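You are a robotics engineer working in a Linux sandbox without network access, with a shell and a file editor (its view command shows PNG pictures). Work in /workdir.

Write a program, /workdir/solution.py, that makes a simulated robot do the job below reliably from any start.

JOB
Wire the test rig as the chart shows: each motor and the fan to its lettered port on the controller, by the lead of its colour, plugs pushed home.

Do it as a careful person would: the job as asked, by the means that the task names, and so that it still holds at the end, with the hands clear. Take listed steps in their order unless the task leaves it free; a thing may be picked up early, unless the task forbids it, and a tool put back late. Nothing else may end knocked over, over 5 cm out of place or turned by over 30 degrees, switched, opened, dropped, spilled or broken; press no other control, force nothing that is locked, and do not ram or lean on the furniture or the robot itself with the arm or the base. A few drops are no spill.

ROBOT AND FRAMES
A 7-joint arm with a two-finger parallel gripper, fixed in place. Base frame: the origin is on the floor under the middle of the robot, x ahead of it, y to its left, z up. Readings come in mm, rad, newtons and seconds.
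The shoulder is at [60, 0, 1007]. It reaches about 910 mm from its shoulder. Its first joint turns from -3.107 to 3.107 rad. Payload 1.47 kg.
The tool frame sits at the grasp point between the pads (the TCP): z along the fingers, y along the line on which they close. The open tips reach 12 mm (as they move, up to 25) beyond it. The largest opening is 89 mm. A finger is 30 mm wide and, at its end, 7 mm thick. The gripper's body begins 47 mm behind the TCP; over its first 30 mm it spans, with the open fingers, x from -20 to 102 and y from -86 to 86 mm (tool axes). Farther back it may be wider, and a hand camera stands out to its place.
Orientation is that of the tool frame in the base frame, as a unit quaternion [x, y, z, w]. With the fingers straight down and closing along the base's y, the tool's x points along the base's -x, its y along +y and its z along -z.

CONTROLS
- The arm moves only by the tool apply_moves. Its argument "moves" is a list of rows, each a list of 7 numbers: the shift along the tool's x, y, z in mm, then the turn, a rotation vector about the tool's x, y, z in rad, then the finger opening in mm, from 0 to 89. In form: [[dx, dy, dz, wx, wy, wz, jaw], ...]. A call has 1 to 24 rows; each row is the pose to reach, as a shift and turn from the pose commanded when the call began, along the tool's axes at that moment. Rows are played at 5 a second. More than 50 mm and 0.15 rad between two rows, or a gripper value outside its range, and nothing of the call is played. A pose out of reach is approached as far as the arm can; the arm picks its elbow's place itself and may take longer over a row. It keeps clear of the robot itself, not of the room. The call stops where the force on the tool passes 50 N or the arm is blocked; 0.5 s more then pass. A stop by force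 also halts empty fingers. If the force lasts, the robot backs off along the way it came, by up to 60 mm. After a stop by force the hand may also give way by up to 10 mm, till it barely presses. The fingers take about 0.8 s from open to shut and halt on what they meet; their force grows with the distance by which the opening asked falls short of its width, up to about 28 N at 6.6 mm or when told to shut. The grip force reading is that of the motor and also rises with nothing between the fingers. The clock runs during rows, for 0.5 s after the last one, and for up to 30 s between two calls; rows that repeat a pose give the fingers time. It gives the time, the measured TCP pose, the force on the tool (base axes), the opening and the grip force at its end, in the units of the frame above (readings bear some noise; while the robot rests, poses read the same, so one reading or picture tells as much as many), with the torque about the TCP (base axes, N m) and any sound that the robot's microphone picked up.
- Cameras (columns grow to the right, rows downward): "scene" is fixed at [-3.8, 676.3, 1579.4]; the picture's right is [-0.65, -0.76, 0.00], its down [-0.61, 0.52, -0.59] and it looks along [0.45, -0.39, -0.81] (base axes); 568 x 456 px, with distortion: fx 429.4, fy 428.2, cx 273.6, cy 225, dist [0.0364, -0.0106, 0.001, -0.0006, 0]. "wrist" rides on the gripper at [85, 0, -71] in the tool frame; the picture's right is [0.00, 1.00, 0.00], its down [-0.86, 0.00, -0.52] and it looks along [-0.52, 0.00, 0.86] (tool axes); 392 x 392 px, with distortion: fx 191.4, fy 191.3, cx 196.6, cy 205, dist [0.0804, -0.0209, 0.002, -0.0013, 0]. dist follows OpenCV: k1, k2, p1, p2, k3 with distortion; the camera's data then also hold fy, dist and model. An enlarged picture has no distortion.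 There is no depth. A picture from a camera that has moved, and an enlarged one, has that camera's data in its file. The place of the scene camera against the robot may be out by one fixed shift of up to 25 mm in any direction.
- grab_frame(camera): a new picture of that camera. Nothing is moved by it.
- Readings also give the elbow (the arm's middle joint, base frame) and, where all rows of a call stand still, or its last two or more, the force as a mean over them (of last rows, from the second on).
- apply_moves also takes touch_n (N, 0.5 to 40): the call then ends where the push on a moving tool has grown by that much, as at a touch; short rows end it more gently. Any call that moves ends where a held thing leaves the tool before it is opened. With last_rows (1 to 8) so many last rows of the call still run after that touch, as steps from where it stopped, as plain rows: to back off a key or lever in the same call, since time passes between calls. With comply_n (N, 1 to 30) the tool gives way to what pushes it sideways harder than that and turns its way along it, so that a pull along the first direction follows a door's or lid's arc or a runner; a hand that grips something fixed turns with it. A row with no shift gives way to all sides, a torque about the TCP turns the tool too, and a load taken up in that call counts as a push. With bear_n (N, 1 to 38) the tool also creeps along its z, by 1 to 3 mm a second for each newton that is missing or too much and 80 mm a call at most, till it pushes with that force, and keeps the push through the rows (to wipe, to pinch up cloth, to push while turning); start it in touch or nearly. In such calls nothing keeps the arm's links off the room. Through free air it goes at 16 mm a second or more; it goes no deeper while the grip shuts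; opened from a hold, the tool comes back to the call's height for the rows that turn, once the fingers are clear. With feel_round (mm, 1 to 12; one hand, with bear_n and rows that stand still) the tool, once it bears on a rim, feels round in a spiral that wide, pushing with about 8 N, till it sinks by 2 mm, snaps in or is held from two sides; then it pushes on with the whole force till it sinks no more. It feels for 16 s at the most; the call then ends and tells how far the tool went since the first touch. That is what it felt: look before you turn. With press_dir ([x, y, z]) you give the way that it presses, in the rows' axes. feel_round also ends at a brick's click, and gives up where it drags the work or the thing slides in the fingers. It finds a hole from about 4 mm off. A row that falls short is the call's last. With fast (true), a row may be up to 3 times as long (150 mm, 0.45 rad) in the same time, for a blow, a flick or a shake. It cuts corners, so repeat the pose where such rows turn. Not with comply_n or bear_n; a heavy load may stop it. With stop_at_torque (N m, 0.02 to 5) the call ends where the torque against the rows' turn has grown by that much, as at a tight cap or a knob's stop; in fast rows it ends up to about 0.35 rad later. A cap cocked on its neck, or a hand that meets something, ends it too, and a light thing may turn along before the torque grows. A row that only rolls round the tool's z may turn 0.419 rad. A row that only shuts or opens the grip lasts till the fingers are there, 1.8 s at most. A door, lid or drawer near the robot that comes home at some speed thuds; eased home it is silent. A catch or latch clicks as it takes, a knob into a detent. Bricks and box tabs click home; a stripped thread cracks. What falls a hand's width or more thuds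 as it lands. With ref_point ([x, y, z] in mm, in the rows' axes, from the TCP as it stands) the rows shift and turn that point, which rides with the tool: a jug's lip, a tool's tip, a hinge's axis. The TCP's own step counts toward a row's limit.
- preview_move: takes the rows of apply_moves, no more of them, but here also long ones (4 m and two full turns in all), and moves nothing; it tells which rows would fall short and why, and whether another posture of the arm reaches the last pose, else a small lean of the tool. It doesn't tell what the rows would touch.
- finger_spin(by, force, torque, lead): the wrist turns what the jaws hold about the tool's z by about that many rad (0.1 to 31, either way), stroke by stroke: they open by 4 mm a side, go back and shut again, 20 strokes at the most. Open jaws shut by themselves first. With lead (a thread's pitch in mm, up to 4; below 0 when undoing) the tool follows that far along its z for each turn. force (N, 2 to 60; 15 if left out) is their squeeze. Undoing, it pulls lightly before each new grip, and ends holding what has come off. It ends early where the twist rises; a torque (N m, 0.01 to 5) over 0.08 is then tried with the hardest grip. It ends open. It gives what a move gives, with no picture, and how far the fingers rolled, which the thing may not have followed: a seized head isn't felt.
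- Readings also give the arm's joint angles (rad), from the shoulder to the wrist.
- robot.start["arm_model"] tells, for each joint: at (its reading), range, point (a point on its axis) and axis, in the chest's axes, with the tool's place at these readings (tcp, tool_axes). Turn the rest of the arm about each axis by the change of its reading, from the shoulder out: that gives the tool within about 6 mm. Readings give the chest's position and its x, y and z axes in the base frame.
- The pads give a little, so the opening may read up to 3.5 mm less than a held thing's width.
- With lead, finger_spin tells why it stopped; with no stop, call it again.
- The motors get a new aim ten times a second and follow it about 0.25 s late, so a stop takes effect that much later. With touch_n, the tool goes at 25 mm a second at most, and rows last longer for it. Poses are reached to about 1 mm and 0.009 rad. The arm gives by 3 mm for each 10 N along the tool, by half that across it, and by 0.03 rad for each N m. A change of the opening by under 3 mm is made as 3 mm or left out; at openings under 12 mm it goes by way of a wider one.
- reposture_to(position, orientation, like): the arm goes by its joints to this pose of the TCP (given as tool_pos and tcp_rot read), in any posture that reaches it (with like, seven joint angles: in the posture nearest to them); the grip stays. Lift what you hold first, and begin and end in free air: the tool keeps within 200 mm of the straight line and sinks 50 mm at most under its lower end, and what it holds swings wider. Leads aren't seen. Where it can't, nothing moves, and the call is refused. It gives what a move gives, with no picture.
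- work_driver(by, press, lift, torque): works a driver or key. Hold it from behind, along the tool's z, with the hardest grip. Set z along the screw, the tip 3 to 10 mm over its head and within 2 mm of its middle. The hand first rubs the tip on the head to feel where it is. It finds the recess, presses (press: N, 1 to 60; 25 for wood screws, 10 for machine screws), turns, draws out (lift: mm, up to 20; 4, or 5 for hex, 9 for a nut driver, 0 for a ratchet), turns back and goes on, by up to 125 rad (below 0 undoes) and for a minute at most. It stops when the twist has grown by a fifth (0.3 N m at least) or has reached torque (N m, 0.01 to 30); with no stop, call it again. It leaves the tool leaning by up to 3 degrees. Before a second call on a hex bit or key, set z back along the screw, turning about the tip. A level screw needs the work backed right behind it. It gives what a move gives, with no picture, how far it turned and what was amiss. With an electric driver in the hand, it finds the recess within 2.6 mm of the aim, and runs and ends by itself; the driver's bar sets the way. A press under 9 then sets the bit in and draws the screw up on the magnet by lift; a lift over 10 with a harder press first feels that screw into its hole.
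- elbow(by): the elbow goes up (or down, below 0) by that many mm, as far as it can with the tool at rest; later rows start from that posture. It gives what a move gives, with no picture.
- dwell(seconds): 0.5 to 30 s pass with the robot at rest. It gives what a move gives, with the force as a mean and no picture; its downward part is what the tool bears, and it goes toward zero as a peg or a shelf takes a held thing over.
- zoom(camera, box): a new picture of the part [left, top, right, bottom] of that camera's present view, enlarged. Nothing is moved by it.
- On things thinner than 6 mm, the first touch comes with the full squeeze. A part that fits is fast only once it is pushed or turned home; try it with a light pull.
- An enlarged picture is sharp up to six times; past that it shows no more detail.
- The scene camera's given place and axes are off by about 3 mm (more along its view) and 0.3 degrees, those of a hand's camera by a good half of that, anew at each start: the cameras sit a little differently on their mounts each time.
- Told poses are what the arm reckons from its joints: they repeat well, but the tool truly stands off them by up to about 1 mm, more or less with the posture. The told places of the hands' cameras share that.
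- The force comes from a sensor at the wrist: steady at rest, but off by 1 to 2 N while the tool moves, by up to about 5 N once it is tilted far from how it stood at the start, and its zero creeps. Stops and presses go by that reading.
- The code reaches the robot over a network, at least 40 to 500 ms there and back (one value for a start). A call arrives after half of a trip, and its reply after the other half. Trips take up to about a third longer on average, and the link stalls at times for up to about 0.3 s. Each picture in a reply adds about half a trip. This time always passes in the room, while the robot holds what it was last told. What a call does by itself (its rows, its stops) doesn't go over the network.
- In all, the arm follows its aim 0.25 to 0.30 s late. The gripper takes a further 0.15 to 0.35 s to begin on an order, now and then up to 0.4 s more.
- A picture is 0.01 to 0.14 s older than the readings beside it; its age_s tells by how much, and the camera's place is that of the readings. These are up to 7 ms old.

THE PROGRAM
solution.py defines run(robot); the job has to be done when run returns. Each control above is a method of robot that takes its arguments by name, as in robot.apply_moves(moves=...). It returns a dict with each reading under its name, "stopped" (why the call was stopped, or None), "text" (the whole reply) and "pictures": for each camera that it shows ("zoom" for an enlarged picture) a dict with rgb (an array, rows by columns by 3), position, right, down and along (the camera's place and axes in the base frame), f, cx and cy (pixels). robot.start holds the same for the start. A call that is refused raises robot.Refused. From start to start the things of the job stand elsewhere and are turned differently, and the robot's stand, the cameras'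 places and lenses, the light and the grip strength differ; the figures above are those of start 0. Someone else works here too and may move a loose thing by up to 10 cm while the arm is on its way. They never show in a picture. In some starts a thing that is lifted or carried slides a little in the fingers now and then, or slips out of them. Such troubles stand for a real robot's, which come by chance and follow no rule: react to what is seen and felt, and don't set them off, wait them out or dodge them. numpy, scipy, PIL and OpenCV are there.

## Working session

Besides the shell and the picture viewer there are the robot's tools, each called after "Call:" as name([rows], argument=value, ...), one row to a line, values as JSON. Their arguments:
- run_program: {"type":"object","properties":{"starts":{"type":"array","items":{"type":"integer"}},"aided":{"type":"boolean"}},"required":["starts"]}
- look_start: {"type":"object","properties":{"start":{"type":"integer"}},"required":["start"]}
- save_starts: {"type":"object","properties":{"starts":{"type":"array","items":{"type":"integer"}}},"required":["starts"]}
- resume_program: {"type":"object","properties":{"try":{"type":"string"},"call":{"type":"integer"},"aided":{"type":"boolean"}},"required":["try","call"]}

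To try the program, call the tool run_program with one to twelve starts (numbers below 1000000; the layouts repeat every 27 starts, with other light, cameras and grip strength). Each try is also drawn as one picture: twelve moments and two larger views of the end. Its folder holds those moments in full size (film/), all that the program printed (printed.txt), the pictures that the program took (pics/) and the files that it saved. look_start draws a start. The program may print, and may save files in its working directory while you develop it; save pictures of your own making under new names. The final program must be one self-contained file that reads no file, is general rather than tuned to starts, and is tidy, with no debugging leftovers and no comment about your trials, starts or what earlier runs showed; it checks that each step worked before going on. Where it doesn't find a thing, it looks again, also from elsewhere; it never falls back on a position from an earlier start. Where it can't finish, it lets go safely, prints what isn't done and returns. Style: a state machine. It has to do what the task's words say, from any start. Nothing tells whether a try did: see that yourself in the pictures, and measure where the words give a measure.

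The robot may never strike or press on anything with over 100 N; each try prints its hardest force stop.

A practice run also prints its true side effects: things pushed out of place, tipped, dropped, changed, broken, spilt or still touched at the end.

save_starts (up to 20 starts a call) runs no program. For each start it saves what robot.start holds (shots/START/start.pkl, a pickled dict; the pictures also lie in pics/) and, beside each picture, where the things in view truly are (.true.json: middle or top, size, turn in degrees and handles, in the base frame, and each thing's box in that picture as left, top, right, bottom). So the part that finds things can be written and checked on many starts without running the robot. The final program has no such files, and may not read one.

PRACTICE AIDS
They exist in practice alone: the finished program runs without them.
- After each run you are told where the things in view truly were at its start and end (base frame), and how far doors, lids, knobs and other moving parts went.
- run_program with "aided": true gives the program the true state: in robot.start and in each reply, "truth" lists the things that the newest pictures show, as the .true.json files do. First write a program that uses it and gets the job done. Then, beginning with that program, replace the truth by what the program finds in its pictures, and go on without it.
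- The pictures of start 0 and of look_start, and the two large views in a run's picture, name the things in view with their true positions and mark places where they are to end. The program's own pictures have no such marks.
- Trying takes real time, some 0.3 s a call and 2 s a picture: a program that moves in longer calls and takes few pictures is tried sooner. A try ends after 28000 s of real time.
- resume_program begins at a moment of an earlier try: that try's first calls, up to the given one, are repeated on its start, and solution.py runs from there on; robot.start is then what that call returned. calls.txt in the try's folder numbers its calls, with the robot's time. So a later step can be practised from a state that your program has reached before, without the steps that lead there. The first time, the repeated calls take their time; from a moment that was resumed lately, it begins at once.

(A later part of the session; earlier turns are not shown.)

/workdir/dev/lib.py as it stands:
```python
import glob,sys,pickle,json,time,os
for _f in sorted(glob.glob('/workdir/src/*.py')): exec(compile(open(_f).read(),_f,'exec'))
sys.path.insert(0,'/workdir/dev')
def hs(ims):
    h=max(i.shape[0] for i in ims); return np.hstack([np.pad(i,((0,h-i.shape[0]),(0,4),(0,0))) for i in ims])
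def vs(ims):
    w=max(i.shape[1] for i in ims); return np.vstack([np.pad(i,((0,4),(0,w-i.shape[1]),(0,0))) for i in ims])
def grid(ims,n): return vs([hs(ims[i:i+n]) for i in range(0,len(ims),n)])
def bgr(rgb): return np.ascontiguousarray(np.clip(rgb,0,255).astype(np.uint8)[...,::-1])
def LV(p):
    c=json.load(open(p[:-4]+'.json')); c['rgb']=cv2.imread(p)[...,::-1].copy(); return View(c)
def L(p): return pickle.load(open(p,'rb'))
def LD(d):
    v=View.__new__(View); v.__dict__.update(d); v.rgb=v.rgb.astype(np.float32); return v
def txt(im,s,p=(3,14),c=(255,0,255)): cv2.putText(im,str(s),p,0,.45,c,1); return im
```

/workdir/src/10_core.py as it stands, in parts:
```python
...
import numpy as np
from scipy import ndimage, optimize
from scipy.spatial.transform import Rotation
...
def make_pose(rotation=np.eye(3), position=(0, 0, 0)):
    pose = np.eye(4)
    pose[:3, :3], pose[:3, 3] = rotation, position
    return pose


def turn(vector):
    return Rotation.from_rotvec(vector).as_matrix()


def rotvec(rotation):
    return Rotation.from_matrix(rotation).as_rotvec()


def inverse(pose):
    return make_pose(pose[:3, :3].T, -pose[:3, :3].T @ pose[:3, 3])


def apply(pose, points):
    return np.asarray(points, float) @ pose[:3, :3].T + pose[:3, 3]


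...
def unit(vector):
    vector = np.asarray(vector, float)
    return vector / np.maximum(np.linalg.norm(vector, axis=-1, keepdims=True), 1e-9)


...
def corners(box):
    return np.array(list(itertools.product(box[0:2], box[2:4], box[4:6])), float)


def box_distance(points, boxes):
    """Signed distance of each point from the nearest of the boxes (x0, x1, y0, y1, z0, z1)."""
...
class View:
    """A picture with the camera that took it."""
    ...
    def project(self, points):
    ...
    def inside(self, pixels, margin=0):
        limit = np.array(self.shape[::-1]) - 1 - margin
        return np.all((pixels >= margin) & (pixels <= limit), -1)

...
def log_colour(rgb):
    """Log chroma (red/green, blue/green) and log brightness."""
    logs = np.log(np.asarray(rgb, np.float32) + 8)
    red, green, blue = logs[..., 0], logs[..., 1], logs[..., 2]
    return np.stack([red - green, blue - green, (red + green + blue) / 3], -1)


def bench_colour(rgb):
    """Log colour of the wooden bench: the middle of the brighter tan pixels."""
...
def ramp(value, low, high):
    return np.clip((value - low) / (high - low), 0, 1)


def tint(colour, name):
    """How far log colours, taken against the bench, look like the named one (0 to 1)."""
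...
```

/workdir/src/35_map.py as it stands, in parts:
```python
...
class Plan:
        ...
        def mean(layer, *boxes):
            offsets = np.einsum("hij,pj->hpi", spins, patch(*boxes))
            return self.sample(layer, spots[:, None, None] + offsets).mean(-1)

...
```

Call:
run_program(starts=[0,1,2,3,4,5])

```text
start 0: the program ran to its end; ended at 20 s after 19 calls; force stops 0; side effects: none; picture: runs/012_start0/film.png
truly, at the start (base frame, mm): red lead middle [351.0, 368.0, 742.0]; red plug middle [162.0, 541.0, 746.0], turned 47.0 degrees; red plug middle [540.0, 194.0, 746.0], turned -133.0 degrees; green lead middle [346.0, 426.0, 743.0]; green plug middle [230.0, 563.0, 746.0], turned 40.0 degrees; green plug middle [461.0, 290.0, 746.0], turned -140.0 degrees; blue lead middle [517.0, 125.0, 743.0]; blue plug middle [388.0, 249.0, 746.0], turned 46.0 degrees; blue plug middle [646.0, 1.0, 746.0], turned -134.0 degrees; yellow lead middle [597.0, 372.0, 743.0]; yellow plug middle [406.0, 542.0, 746.0], turned 48.0 degrees; yellow plug middle [790.0, 202.0, 746.0], turned -130.0 degrees; white lead middle [547.0, 472.0, 742.0]; white plug middle [356.0, 680.0, 746.0], turned 42.0 degrees; white plug middle [737.0, 264.0, 746.0], turned -136.0 degrees
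truly, at the end (base frame, mm): red lead middle [351.0, 368.0, 742.0]; red plug middle [162.0, 541.0, 746.0], turned 47.0 degrees; red plug middle [540.0, 194.0, 746.0], turned -133.0 degrees; green lead middle [346.0, 426.0, 743.0]; green plug middle [230.0, 563.0, 746.0], turned 40.0 degrees; green plug middle [461.0, 290.0, 746.0], turned -140.0 degrees; blue lead middle [517.0, 125.0, 743.0]; blue plug middle [388.0, 249.0, 746.0], turned 46.0 degrees; blue plug middle [646.0, 1.0, 746.0], turned -134.0 degrees; yellow lead middle [597.0, 372.0, 743.0]; yellow plug middle [406.0, 542.0, 746.0], turned 48.0 degrees; yellow plug middle [790.0, 202.0, 746.0], turned -130.0 degrees; white lead middle [547.0, 472.0, 742.0]; white plug middle [356.0, 680.0, 746.0], turned 42.0 degrees; white plug middle [737.0, 264.0, 746.0], turned -136.0 degrees

start 1: the program ran to its end; ended at 20 s after 19 calls; force stops 0; side effects: none; picture: runs/012_start1/film.png
truly, at the start (base frame, mm): red lead middle [440.0, 248.0, 743.0]; red plug middle [251.0, 420.0, 746.0], turned 48.0 degrees; red plug middle [633.0, 78.0, 746.0], turned -130.0 degrees; green lead middle [294.0, 425.0, 743.0]; green plug middle [151.0, 532.0, 746.0], turned 53.0 degrees; green plug middle [437.0, 317.0, 746.0], turned -127.0 degrees; blue lead middle [573.0, 91.0, 743.0]; blue plug middle [413.0, 170.0, 746.0], turned 64.0 degrees; blue plug middle [735.0, 15.0, 746.0], turned -115.0 degrees; yellow lead middle [570.0, 401.0, 743.0]; yellow plug middle [378.0, 571.0, 746.0], turned 49.0 degrees; yellow plug middle [762.0, 232.0, 746.0], turned -131.0 degrees; white lead middle [662.0, 392.0, 742.0]; white plug middle [464.0, 593.0, 746.0], turned 44.0 degrees; white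 plug middle [859.0, 190.0, 746.0], turned -136.0 degrees
truly, at the end (base frame, mm): red lead middle [440.0, 248.0, 743.0]; red plug middle [251.0, 420.0, 746.0], turned 48.0 degrees; red plug middle [633.0, 78.0, 746.0], turned -130.0 degrees; green lead middle [294.0, 425.0, 743.0]; green plug middle [151.0, 532.0, 746.0], turned 53.0 degrees; green plug middle [437.0, 317.0, 746.0], turned -127.0 degrees; blue lead middle [573.0, 91.0, 743.0]; blue plug middle [413.0, 170.0, 746.0], turned 64.0 degrees; blue plug middle [735.0, 15.0, 746.0], turned -115.0 degrees; yellow lead middle [570.0, 401.0, 743.0]; yellow plug middle [378.0, 571.0, 746.0], turned 49.0 degrees; yellow plug middle [762.0, 232.0, 746.0], turned -131.0 degrees; white lead middle [662.0, 392.0, 742.0]; white plug middle [464.0, 593.0, 746.0], turned 44.0 degrees; white plug middle [859.0, 190.0, 746.0], turned -136.0 degrees

start 2: the program ran to its end; ended at 17 s after 19 calls; force stops 0; side effects: none; picture: runs/012_start2/film.png
truly, at the start (base frame, mm): red lead middle [329.0, 228.0, 742.0]; red plug middle [127.0, 386.0, 746.0], turned 52.0 degrees; red plug middle [530.0, 70.0, 746.0], turned -128.0 degrees; green lead middle [123.0, 435.0, 743.0]; green plug middle [-5.0, 560.0, 746.0], turned 46.0 degrees; green plug middle [251.0, 309.0, 746.0], turned -134.0 degrees; blue lead middle [505.0, 143.0, 743.0]; blue plug middle [388.0, 278.0, 746.0], turned 41.0 degrees; blue plug middle [623.0, 8.0, 746.0], turned -139.0 degrees; yellow lead middle [474.0, 442.0, 743.0]; yellow plug middle [288.0, 619.0, 746.0], turned 46.0 degrees; yellow plug middle [660.0, 265.0, 746.0], turned -134.0 degrees; white lead middle [539.0, 427.0, 742.0]; white plug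 middle [335.0, 622.0, 746.0], turned 46.0 degrees; white plug middle [743.0, 232.0, 746.0], turned -134.0 degrees
truly, at the end (base frame, mm): red lead middle [329.0, 228.0, 742.0]; red plug middle [127.0, 386.0, 746.0], turned 52.0 degrees; red plug middle [530.0, 70.0, 746.0], turned -128.0 degrees; green lead middle [123.0, 435.0, 743.0]; green plug middle [-5.0, 560.0, 746.0], turned 46.0 degrees; green plug middle [251.0, 309.0, 746.0], turned -134.0 degrees; blue lead middle [505.0, 143.0, 743.0]; blue plug middle [388.0, 278.0, 746.0], turned 41.0 degrees; blue plug middle [623.0, 8.0, 746.0], turned -139.0 degrees; yellow lead middle [474.0, 442.0, 743.0]; yellow plug middle [288.0, 619.0, 746.0], turned 46.0 degrees; yellow plug middle [660.0, 265.0, 746.0], turned -134.0 degrees; white lead middle [539.0, 427.0, 742.0]; white plug middle [335.0, 622.0, 746.0], turned 46.0 degrees; white plug middle [743.0, 232.0, 746.0], turned -134.0 degrees

start 3: the program ran to its end; ended at 26 s after 19 calls; force stops 0; side effects: none; picture: runs/012_start3/film.png
truly, at the start (base frame, mm): red lead middle [439.0, 274.0, 742.0]; red plug middle [278.0, 474.0, 746.0], turned 40.0 degrees; red plug middle [606.0, 79.0, 746.0], turned -138.0 degrees; green lead middle [352.0, 335.0, 744.0]; green plug middle [206.0, 439.0, 746.0], turned 55.0 degrees; green plug middle [498.0, 233.0, 747.0], turned -122.0 degrees; blue lead middle [518.0, 134.0, 743.0]; blue plug middle [394.0, 263.0, 746.0], turned 44.0 degrees; blue plug middle [643.0, 6.0, 746.0], turned -136.0 degrees; yellow lead middle [660.0, 321.0, 743.0]; yellow plug middle [462.0, 485.0, 746.0], turned 52.0 degrees; yellow plug middle [853.0, 152.0, 746.0], turned -132.0 degrees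; white lead middle [477.0, 495.0, 742.0]; white plug middle [292.0, 707.0, 746.0], turned 41.0 degrees; white plug middle [663.0, 284.0, 746.0], turned -139.0 degrees; folded green t-shirt middle [58.0, 751.0, 771.0], turned -44.0 degrees
truly, at the end (base frame, mm): red lead middle [439.0, 274.0, 742.0]; red plug middle [278.0, 474.0, 746.0], turned 40.0 degrees; red plug middle [606.0, 79.0, 746.0], turned -138.0 degrees; green lead middle [352.0, 335.0, 744.0]; green plug middle [206.0, 439.0, 746.0], turned 55.0 degrees; green plug middle [498.0, 233.0, 747.0], turned -122.0 degrees; blue lead middle [518.0, 134.0, 743.0]; blue plug middle [394.0, 263.0, 746.0], turned 44.0 degrees; blue plug middle [643.0, 6.0, 746.0], turned -136.0 degrees; yellow lead middle [660.0, 321.0, 743.0]; yellow plug middle [462.0, 485.0, 746.0], turned 52.0 degrees; yellow plug middle [853.0, 152.0, 746.0], turned -132.0 degrees; white lead middle [477.0, 495.0, 742.0]; white plug middle [292.0, 707.0, 746.0], turned 41.0 degrees; white plug middle [663.0, 284.0, 746.0], turned -139.0 degrees

start 4: the program ran to its end; ended at 18 s after 19 calls; force stops 0; side effects: none; picture: runs/012_start4/film.png
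truly, at the start (base frame, mm): red lead middle [574.0, 74.0, 742.0]; red plug middle [583.0, 331.0, 746.0], turned -2.0 degrees; red plug middle [566.0, -182.0, 746.0], turned 176.0 degrees; green lead middle [468.0, 200.0, 743.0]; green plug middle [472.0, 379.0, 746.0], turned -1.0 degrees; green plug middle [463.0, 21.0, 746.0], turned 179.0 degrees; blue lead middle [529.0, -298.0, 743.0]; blue plug middle [524.0, -120.0, 746.0], turned 8.0 degrees; blue plug middle [512.0, -476.0, 746.0], turned 172.0 degrees; yellow lead middle [761.0, -56.0, 743.0]; yellow plug middle [751.0, 200.0, 746.0], turned 2.0 degrees; yellow plug middle [772.0, -313.0, 746.0], turned -178.0 degrees; white lead middle [794.0, 76.0, 742.0]; white plug middle [740.0, 353.0, 746.0], turned 11.0 degrees; white plug middle [848.0, -201.0, 746.0], turned -169.0 degrees
truly, at the end (base frame, mm): red lead middle [574.0, 74.0, 742.0]; red plug middle [583.0, 331.0, 746.0], turned -2.0 degrees; red plug middle [566.0, -182.0, 746.0], turned 176.0 degrees; green lead middle [468.0, 200.0, 743.0]; green plug middle [472.0, 379.0, 746.0], turned -1.0 degrees; green plug middle [463.0, 21.0, 746.0], turned 179.0 degrees; blue lead middle [529.0, -298.0, 743.0]; blue plug middle [524.0, -120.0, 746.0], turned 8.0 degrees; blue plug middle [512.0, -476.0, 746.0], turned 172.0 degrees; yellow lead middle [761.0, -56.0, 743.0]; yellow plug middle [751.0, 200.0, 746.0], turned 2.0 degrees; yellow plug middle [772.0, -313.0, 746.0], turned -178.0 degrees; white lead middle [794.0, 76.0, 742.0]; white plug middle [740.0, 353.0, 746.0], turned 11.0 degrees; white plug middle [848.0, -201.0, 746.0], turned -169.0 degrees

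start 5: the program ran to its end; ended at 22 s after 19 calls; force stops 0; side effects: none; picture: runs/012_start5/film.png
truly, at the start (base frame, mm): red lead middle [398.0, 202.0, 743.0]; red plug middle [179.0, 335.0, 746.0], turned 59.0 degrees; red plug middle [616.0, 67.0, 746.0], turned -121.0 degrees; green lead middle [172.0, 355.0, 743.0]; green plug middle [44.0, 480.0, 746.0], turned 45.0 degrees; green plug middle [299.0, 229.0, 746.0], turned -135.0 degrees; blue lead middle [488.0, 16.0, 743.0]; blue plug middle [355.0, 137.0, 746.0], turned 48.0 degrees; blue plug middle [621.0, -103.0, 746.0], turned -132.0 degrees; yellow lead middle [578.0, 355.0, 743.0]; yellow plug middle [381.0, 520.0, 748.0], turned 51.0 degrees; yellow plug middle [773.0, 188.0, 746.0], turned -130.0 degrees; white lead middle [492.0, 408.0, 742.0]; white plug middle [310.0, 623.0, 746.0], turned 40.0 degrees; white plug middle [675.0, 193.0, 746.0], turned -140.0 degrees
truly, at the end (base frame, mm): red lead middle [398.0, 202.0, 743.0]; red plug middle [179.0, 335.0, 746.0], turned 59.0 degrees; red plug middle [616.0, 67.0, 746.0], turned -121.0 degrees; green lead middle [172.0, 355.0, 743.0]; green plug middle [44.0, 480.0, 746.0], turned 45.0 degrees; green plug middle [299.0, 229.0, 746.0], turned -135.0 degrees; blue lead middle [488.0, 16.0, 743.0]; blue plug middle [355.0, 137.0, 746.0], turned 48.0 degrees; blue plug middle [621.0, -103.0, 746.0], turned -132.0 degrees; yellow lead middle [578.0, 355.0, 743.0]; yellow plug middle [381.0, 520.0, 748.0], turned 51.0 degrees; yellow plug middle [773.0, 188.0, 746.0], turned -130.0 degrees; white lead middle [492.0, 408.0, 742.0]; white plug middle [310.0, 623.0, 746.0], turned 40.0 degrees; white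 plug middle [675.0, 193.0, 746.0], turned -140.0 degrees
```

```bash
cd /workdir && cat > dev/t.py <<'E'
exec(open('/workdir/dev/lib.py').read())
ims=[]
for s in (0,3):
  o=L(f'runs/012_start{s}/out.pkl')
  for k in ('f89_-1','f60_1','f40_0','f28_0'):
    v=LD(o[k]); ims.append(txt(bgr(255*(v.rgb/255)**.6),k+' w%.1f f%d'%(o[k]['w'],v.focal[0])))
cv2.imwrite('v/a.png',grid(ims,4))
for s in range(6):
  o=L(f'runs/012_start{s}/out.pkl'); print(np.round(o['mount'][:3,3],1),np.round(o['mount'][:3,2],3),[o[k]['w'] for k in o if k[0]=='f'])
E
python3 dev/t.py
```

```text
[ 85.5  -0.1 -71.2] [-0.518  0.     0.856] [88.9, 88.9, 60.1, 60.1, 40.0, 28.1, 18.0]
[ 85.1  -0.7 -71.5] [-0.516 -0.     0.856] [88.8, 88.8, 59.9, 59.9, 40.0, 28.1, 18.1]
[ 85.5   0.3 -71. ] [-0.518 -0.001  0.855] [88.9, 88.9, 60.1, 60.1, 40.2, 28.1, 17.9]
[ 85.4   0.6 -71.1] [-0.517  0.     0.856] [88.7, 88.7, 60.0, 60.0, 40.1, 27.9, 18.1]
[ 85.2   0.5 -70.9] [-0.518  0.002  0.855] [88.8, 88.8, 60.0, 60.0, 40.1, 28.1, 18.0]
[ 84.9   1.  -71. ] [-0.516 -0.002  0.857] [88.8, 88.8, 60.0, 60.0, 40.0, 28.1, 17.9]
```

View /workdir/v/a.png

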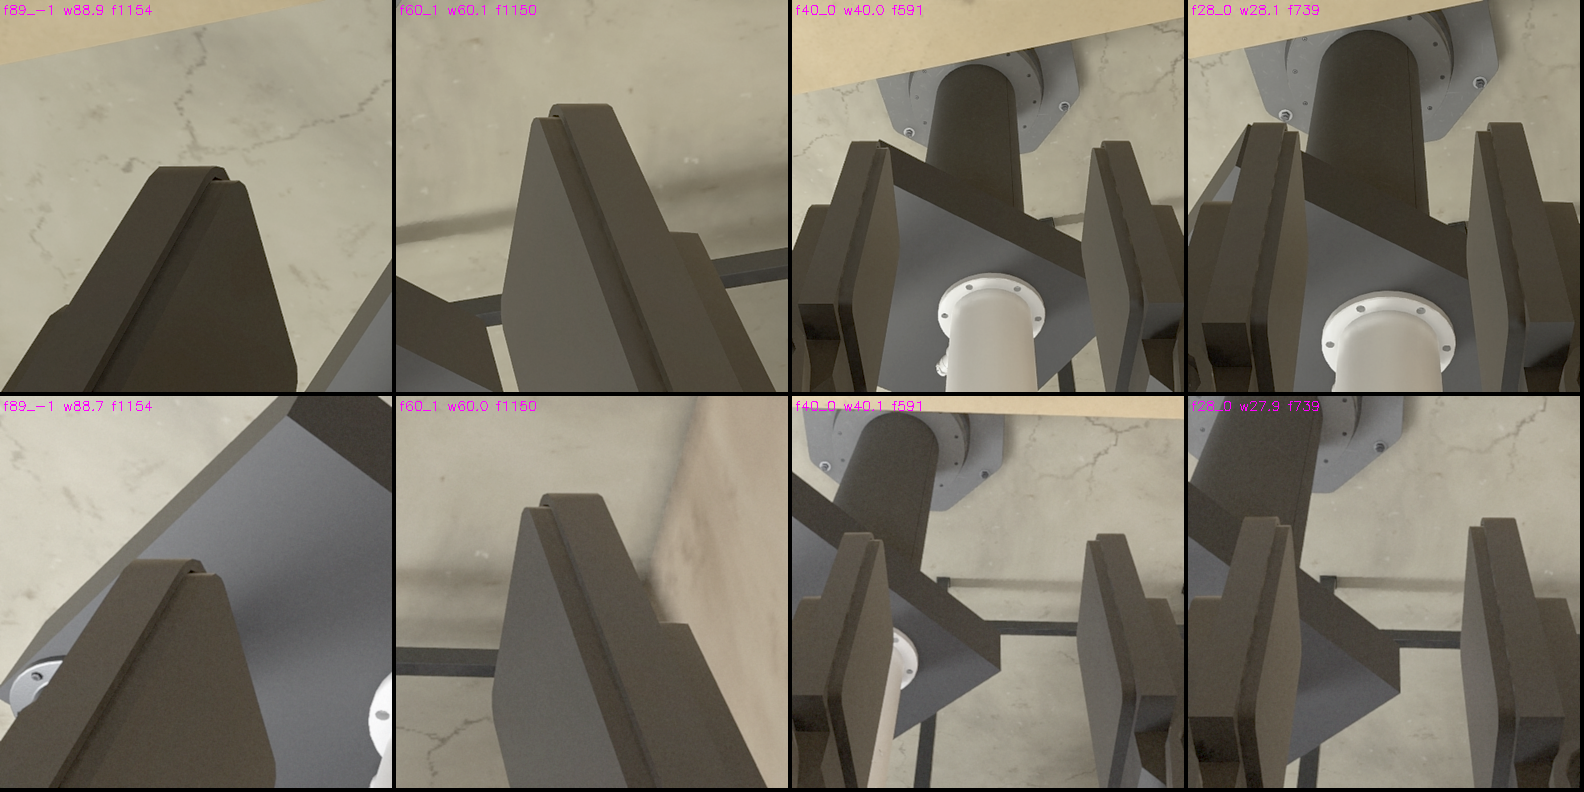

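```bash
cd /workdir && cat > src/30_plug.py <<'E'


# ---------------------------------------------------------------- fitting outlines

@dataclass
class Part:
    """A convex piece of a thing: the hull of the vertices, grown by the radius."""
    vertices: np.ndarray
    radius: float = 0.0
    colour: str = ""

    @property
    def box(self):
        return np.column_stack([self.vertices.min(0) - self.radius, self.vertices.max(0) + self.radius]).ravel()

    def contour(self, eye):
        """Points along the outline as seen from the eye, and the outward direction at each."""
        middle = self.vertices.mean(0)
        sight = unit(middle - eye)
        rays = self.vertices - eye
        flat = rays @ linalg.null_space(sight[None]) / (rays @ sight)[:, None]
        ring = self.vertices[cv2.convexHull(flat.astype(np.float32) * 1000, returnPoints=False).ravel()]
        points, normals = [], []
        for start, end in zip(ring, np.roll(ring, 1, axis=0)):
            normal = np.cross(end - start, unit(start - eye))
            count = int(np.linalg.norm(normal) / 1.2)
            normal = unit(normal) * np.sign(normal @ (start - middle))
            points += list(np.linspace(start, end, count + 1)[1:-1] + normal * self.radius)
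            normals += [normal] * (count - 1)
        return np.reshape(points, (-1, 3)), np.reshape(normals, (-1, 3))


def plug_parts(colour, square):
    tip, wide, high = (22, 3.15, 3.15) if square else (21, 6, 2.5)
    nose = np.vstack([corners((12, tip - 1, -wide, wide, -high, high)),
                      corners((tip, tip, 1 - wide, wide - 1, 1 - high, high - 1))])
    return [Part(corners((-10.8, 10.8, -7.8, 7.8, -4.8, 4.8)), 1.2, colour), Part(nose)]


def finger_parts(opening):
    parts = []
    for side, (inner, outer, length, tip) in itertools.product((-1, 1), ((0, 2, 15, 23.5), (2, 7, 16, 24.5))):
        span = side * (opening / 2 + np.array([inner, outer]))
        rounded = [corners((-length + cut, length - cut, *span, -14, tip - 1 + cut)) for cut in (0, 1)]
        parts.append(Part(np.vstack(rounded), 0, "black"))
    return parts


def find_edges(view, cover, points, normals, reach):
    """How far along its normal each point's edge lies in the picture, and how sure that is.

    A wide search goes by where the cover ends, a narrow one by the sharpest change of colour.
    """
    step = 0.1
    places = np.arange(-reach - 1.5, reach + 1.55, step)
    pixels = view.project(points[:, None] + places[:, None] * normals[:, None]).astype(np.float32)
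    near = np.exp(-0.5 * (places / reach) ** 2) * (abs(places) <= reach)
    ending = np.ones(pixels.shape[:2])
    if cover is not None:
        covered = cv2.remap(cover, pixels, None, cv2.INTER_LINEAR)
        ending = ndimage.correlate1d(covered, np.r_[np.ones(9), np.zeros(7), -np.ones(9)] / 9, mode="nearest")
    if reach > 0.9:
        strength = np.maximum(ending, 0)
    else:
        colours = cv2.remap(view.rgb, pixels, None, cv2.INTER_LINEAR)
        strength = np.linalg.norm(ndimage.gaussian_filter1d(colours, 1.0, axis=1, order=1), axis=-1)
    best = np.argmax(strength * near, axis=1)
    peak = np.take_along_axis(strength, best[:, None], 1)
    bump = np.maximum(strength - 0.6 * peak, 0) * (abs(places - places[best, None]) < 0.75) + 1e-9
    index = np.arange(len(points))
    sure = np.maximum(ending[index, best], 0) * view.inside(pixels[index, best], 2)
    return bump @ places / bump.sum(1), sure * (1 if reach > 0.9 else ramp(peak[:, 0], 0.5, 3))


def fit_outline(view, guess, parts, spread, reach):
    """Pose at which the parts match the picture best, and the share of each outline that is seen.

    spread tells how far the guess may be off along and about its own axes.
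    """
    colour = log_colour(cv2.GaussianBlur(view.rgb, (0, 0), 0.8)) - bench_colour(view.rgb)
    covers = {part.colour: tint(colour, part.colour).astype(np.float32) for part in parts if part.colour}
    stiffness = np.diag(1 / np.square(spread))
    change, pose = np.zeros(6), guess
    for search in (reach, reach, reach, 2.0, 1.0, 0.6, 0.5, 0.4):
        eye = apply(inverse(pose), view.origin)
        samples = []
        for index, part in enumerate(parts):
            points, normals = part.contour(eye)
            sight = points[:, None] + unit(eye - points)[:, None] * np.arange(0.5, 30, 1.5)[:, None]
            free = box_distance(sight, [other.box for other in parts if other is not part]).min(1) > 0
            if free.any() and (part.colour or search < 0.9):
                points, normals = points[free], normals[free]
                edges = find_edges(view, covers.get(part.colour), apply(pose, points), normals @ pose[:3, :3].T, search)
                samples.append(np.column_stack([normals, np.cross(points, normals), *edges, np.full(len(points), index)]))
        slopes, (offsets, sure, owner) = np.vstack(samples)[:, :6], np.vstack(samples)[:, 6:].T
        update = np.zeros(6)
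        for tolerance in np.geomspace(search, search / 4, 4):
            weights = sure / (1 + ((offsets - slopes @ update) / tolerance) ** 2) / (0.3 + search / 5) ** 2
            update = np.linalg.solve(slopes.T * weights @ slopes + stiffness,
                                     slopes.T * weights @ offsets - stiffness @ change)
        change += update
        pose = guess @ make_pose(turn(change[3:]), change[:3])
    matched = sure * (abs(offsets - slopes @ update) < 0.3)
    return pose, [matched[owner == index].sum() / max(1, (owner == index).sum()) for index in range(len(parts))]
E
sed -i 's/from scipy import ndimage, optimize/from scipy import linalg, ndimage, optimize/' src/10_core.py
cat >> dev/lib.py <<'E'
def draw(v,pose,parts,scale=1):
    im=cv2.resize(bgr(v.rgb),None,fx=scale,fy=scale,interpolation=cv2.INTER_CUBIC)
    for p in parts:
        pts,_=p.contour(apply(inverse(pose),v.origin))
        for q in (v.project(apply(pose,pts))+.5)*scale-.5: cv2.circle(im,tuple(np.round(q*16).astype(int).tolist()),16,(255,255,0),-1,cv2.LINE_AA,4)
    return im
np.set_printoptions(suppress=True,precision=2,linewidth=200)
E
cat > dev/t.py <<'E'
exec(open('/workdir/dev/lib.py').read())
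ims=[]
mount=L('runs/012_start0/out.pkl')['mount']; mount[:3,3]=[85,0,-71]
for f in ['006_start7/a1','006_start7/a2','006_start7/a3','007_start7/a2']+['007_start7/b%d'%i for i in range(5)]:
    d=L('runs/'+f+'.pkl'); v=View(d); tool=v.pose@inverse(mount)
    g=tool@make_pose(turn([0,-np.radians(15),0])@np.diag([1,-1,-1]),[7,0,22])
    t=time.time(); p,q=fit_outline(v,g,plug_parts('red',False),(5,5,5,.02,.1,.05),6); t=time.time()-t
    rel=inverse(tool)@p
    fp,fq=fit_outline(v,tool,finger_parts(d['w']),(3,3,3,1e-4,1e-4,1e-4),5)
    print(f,rel[:3,3],np.degrees(rotvec(g[:3,:3].T@p[:3,:3])),np.round(q,2),'%.2fs'%t,'fing',(inverse(tool)@fp)[:3,3],np.round(fq,2))
    im=draw(v,p,plug_parts('red',False)); v.rgb=im[...,::-1].astype(np.float32); ims.append(draw(v,fp,finger_parts(d['w'])))
cv2.imwrite('v/a.png',grid([ims[i] for i in (0,1,5,7)],4))
E
python3 dev/t.py
```

```text
006_start7/a1 [ 5.8   0.02 26.4 ] [ 0.08 -0.08  0.15] [0.91 1.  ] 0.03s fing [ 0.29  0.96 -0.64] [0.18 0.25 0.15 0.05]
006_start7/a2 [ 5.98  1.11 26.27] [ 0.01 -0.42 -0.09] [0.53 1.  ] 0.02s fing [-2.41  1.03  3.21] [0.28 0.31 0.14 0.16]
006_start7/a3 [ 5.87  1.19 26.42] [-0.07 -0.12  0.18] [0.61 1.  ] 0.02s fing [-2.41  1.02  3.22] [0.32 0.34 0.12 0.31]
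007_start7/a2 [ 6.07  1.04 26.32] [ 0.09 -0.13  0.13] [0.55 0.72] 0.02s fing [-2.4   1.05  3.16] [0.32 0.19 0.1  0.07]
007_start7/b0 [ 6.18  1.11 26.21] [-0.03 -0.37  0.34] [0.46 1.  ] 0.02s fing [-2.33  1.02  3.09] [0.2  0.35 0.12 0.18]
007_start7/b1 [ 5.02  1.01 27.37] [0.02 1.33 0.39] [0.33 0.96] 0.03s fing [-2.25  1.07  3.  ] [0.13 0.33 0.04 0.24]
007_start7/b2 [ 5.36  0.96 26.95] [-0.    1.11  0.14] [0.38 0.8 ] 0.03s fing [-2.27  1.06  3.02] [0.1  0.36 0.06 0.21]
007_start7/b3 [ 5.4   0.94 27.01] [0.03 0.35 0.14] [0.52 1.  ] 0.02s fing [-2.2   1.07  2.89] [0.15 0.35 0.06 0.21]
007_start7/b4 [ 5.14  0.98 27.24] [-0.03  0.96 -0.09] [0.37 1.  ] 0.02s fing [-2.01  1.1   2.65] [0.14 0.35 0.06 0.16]
```

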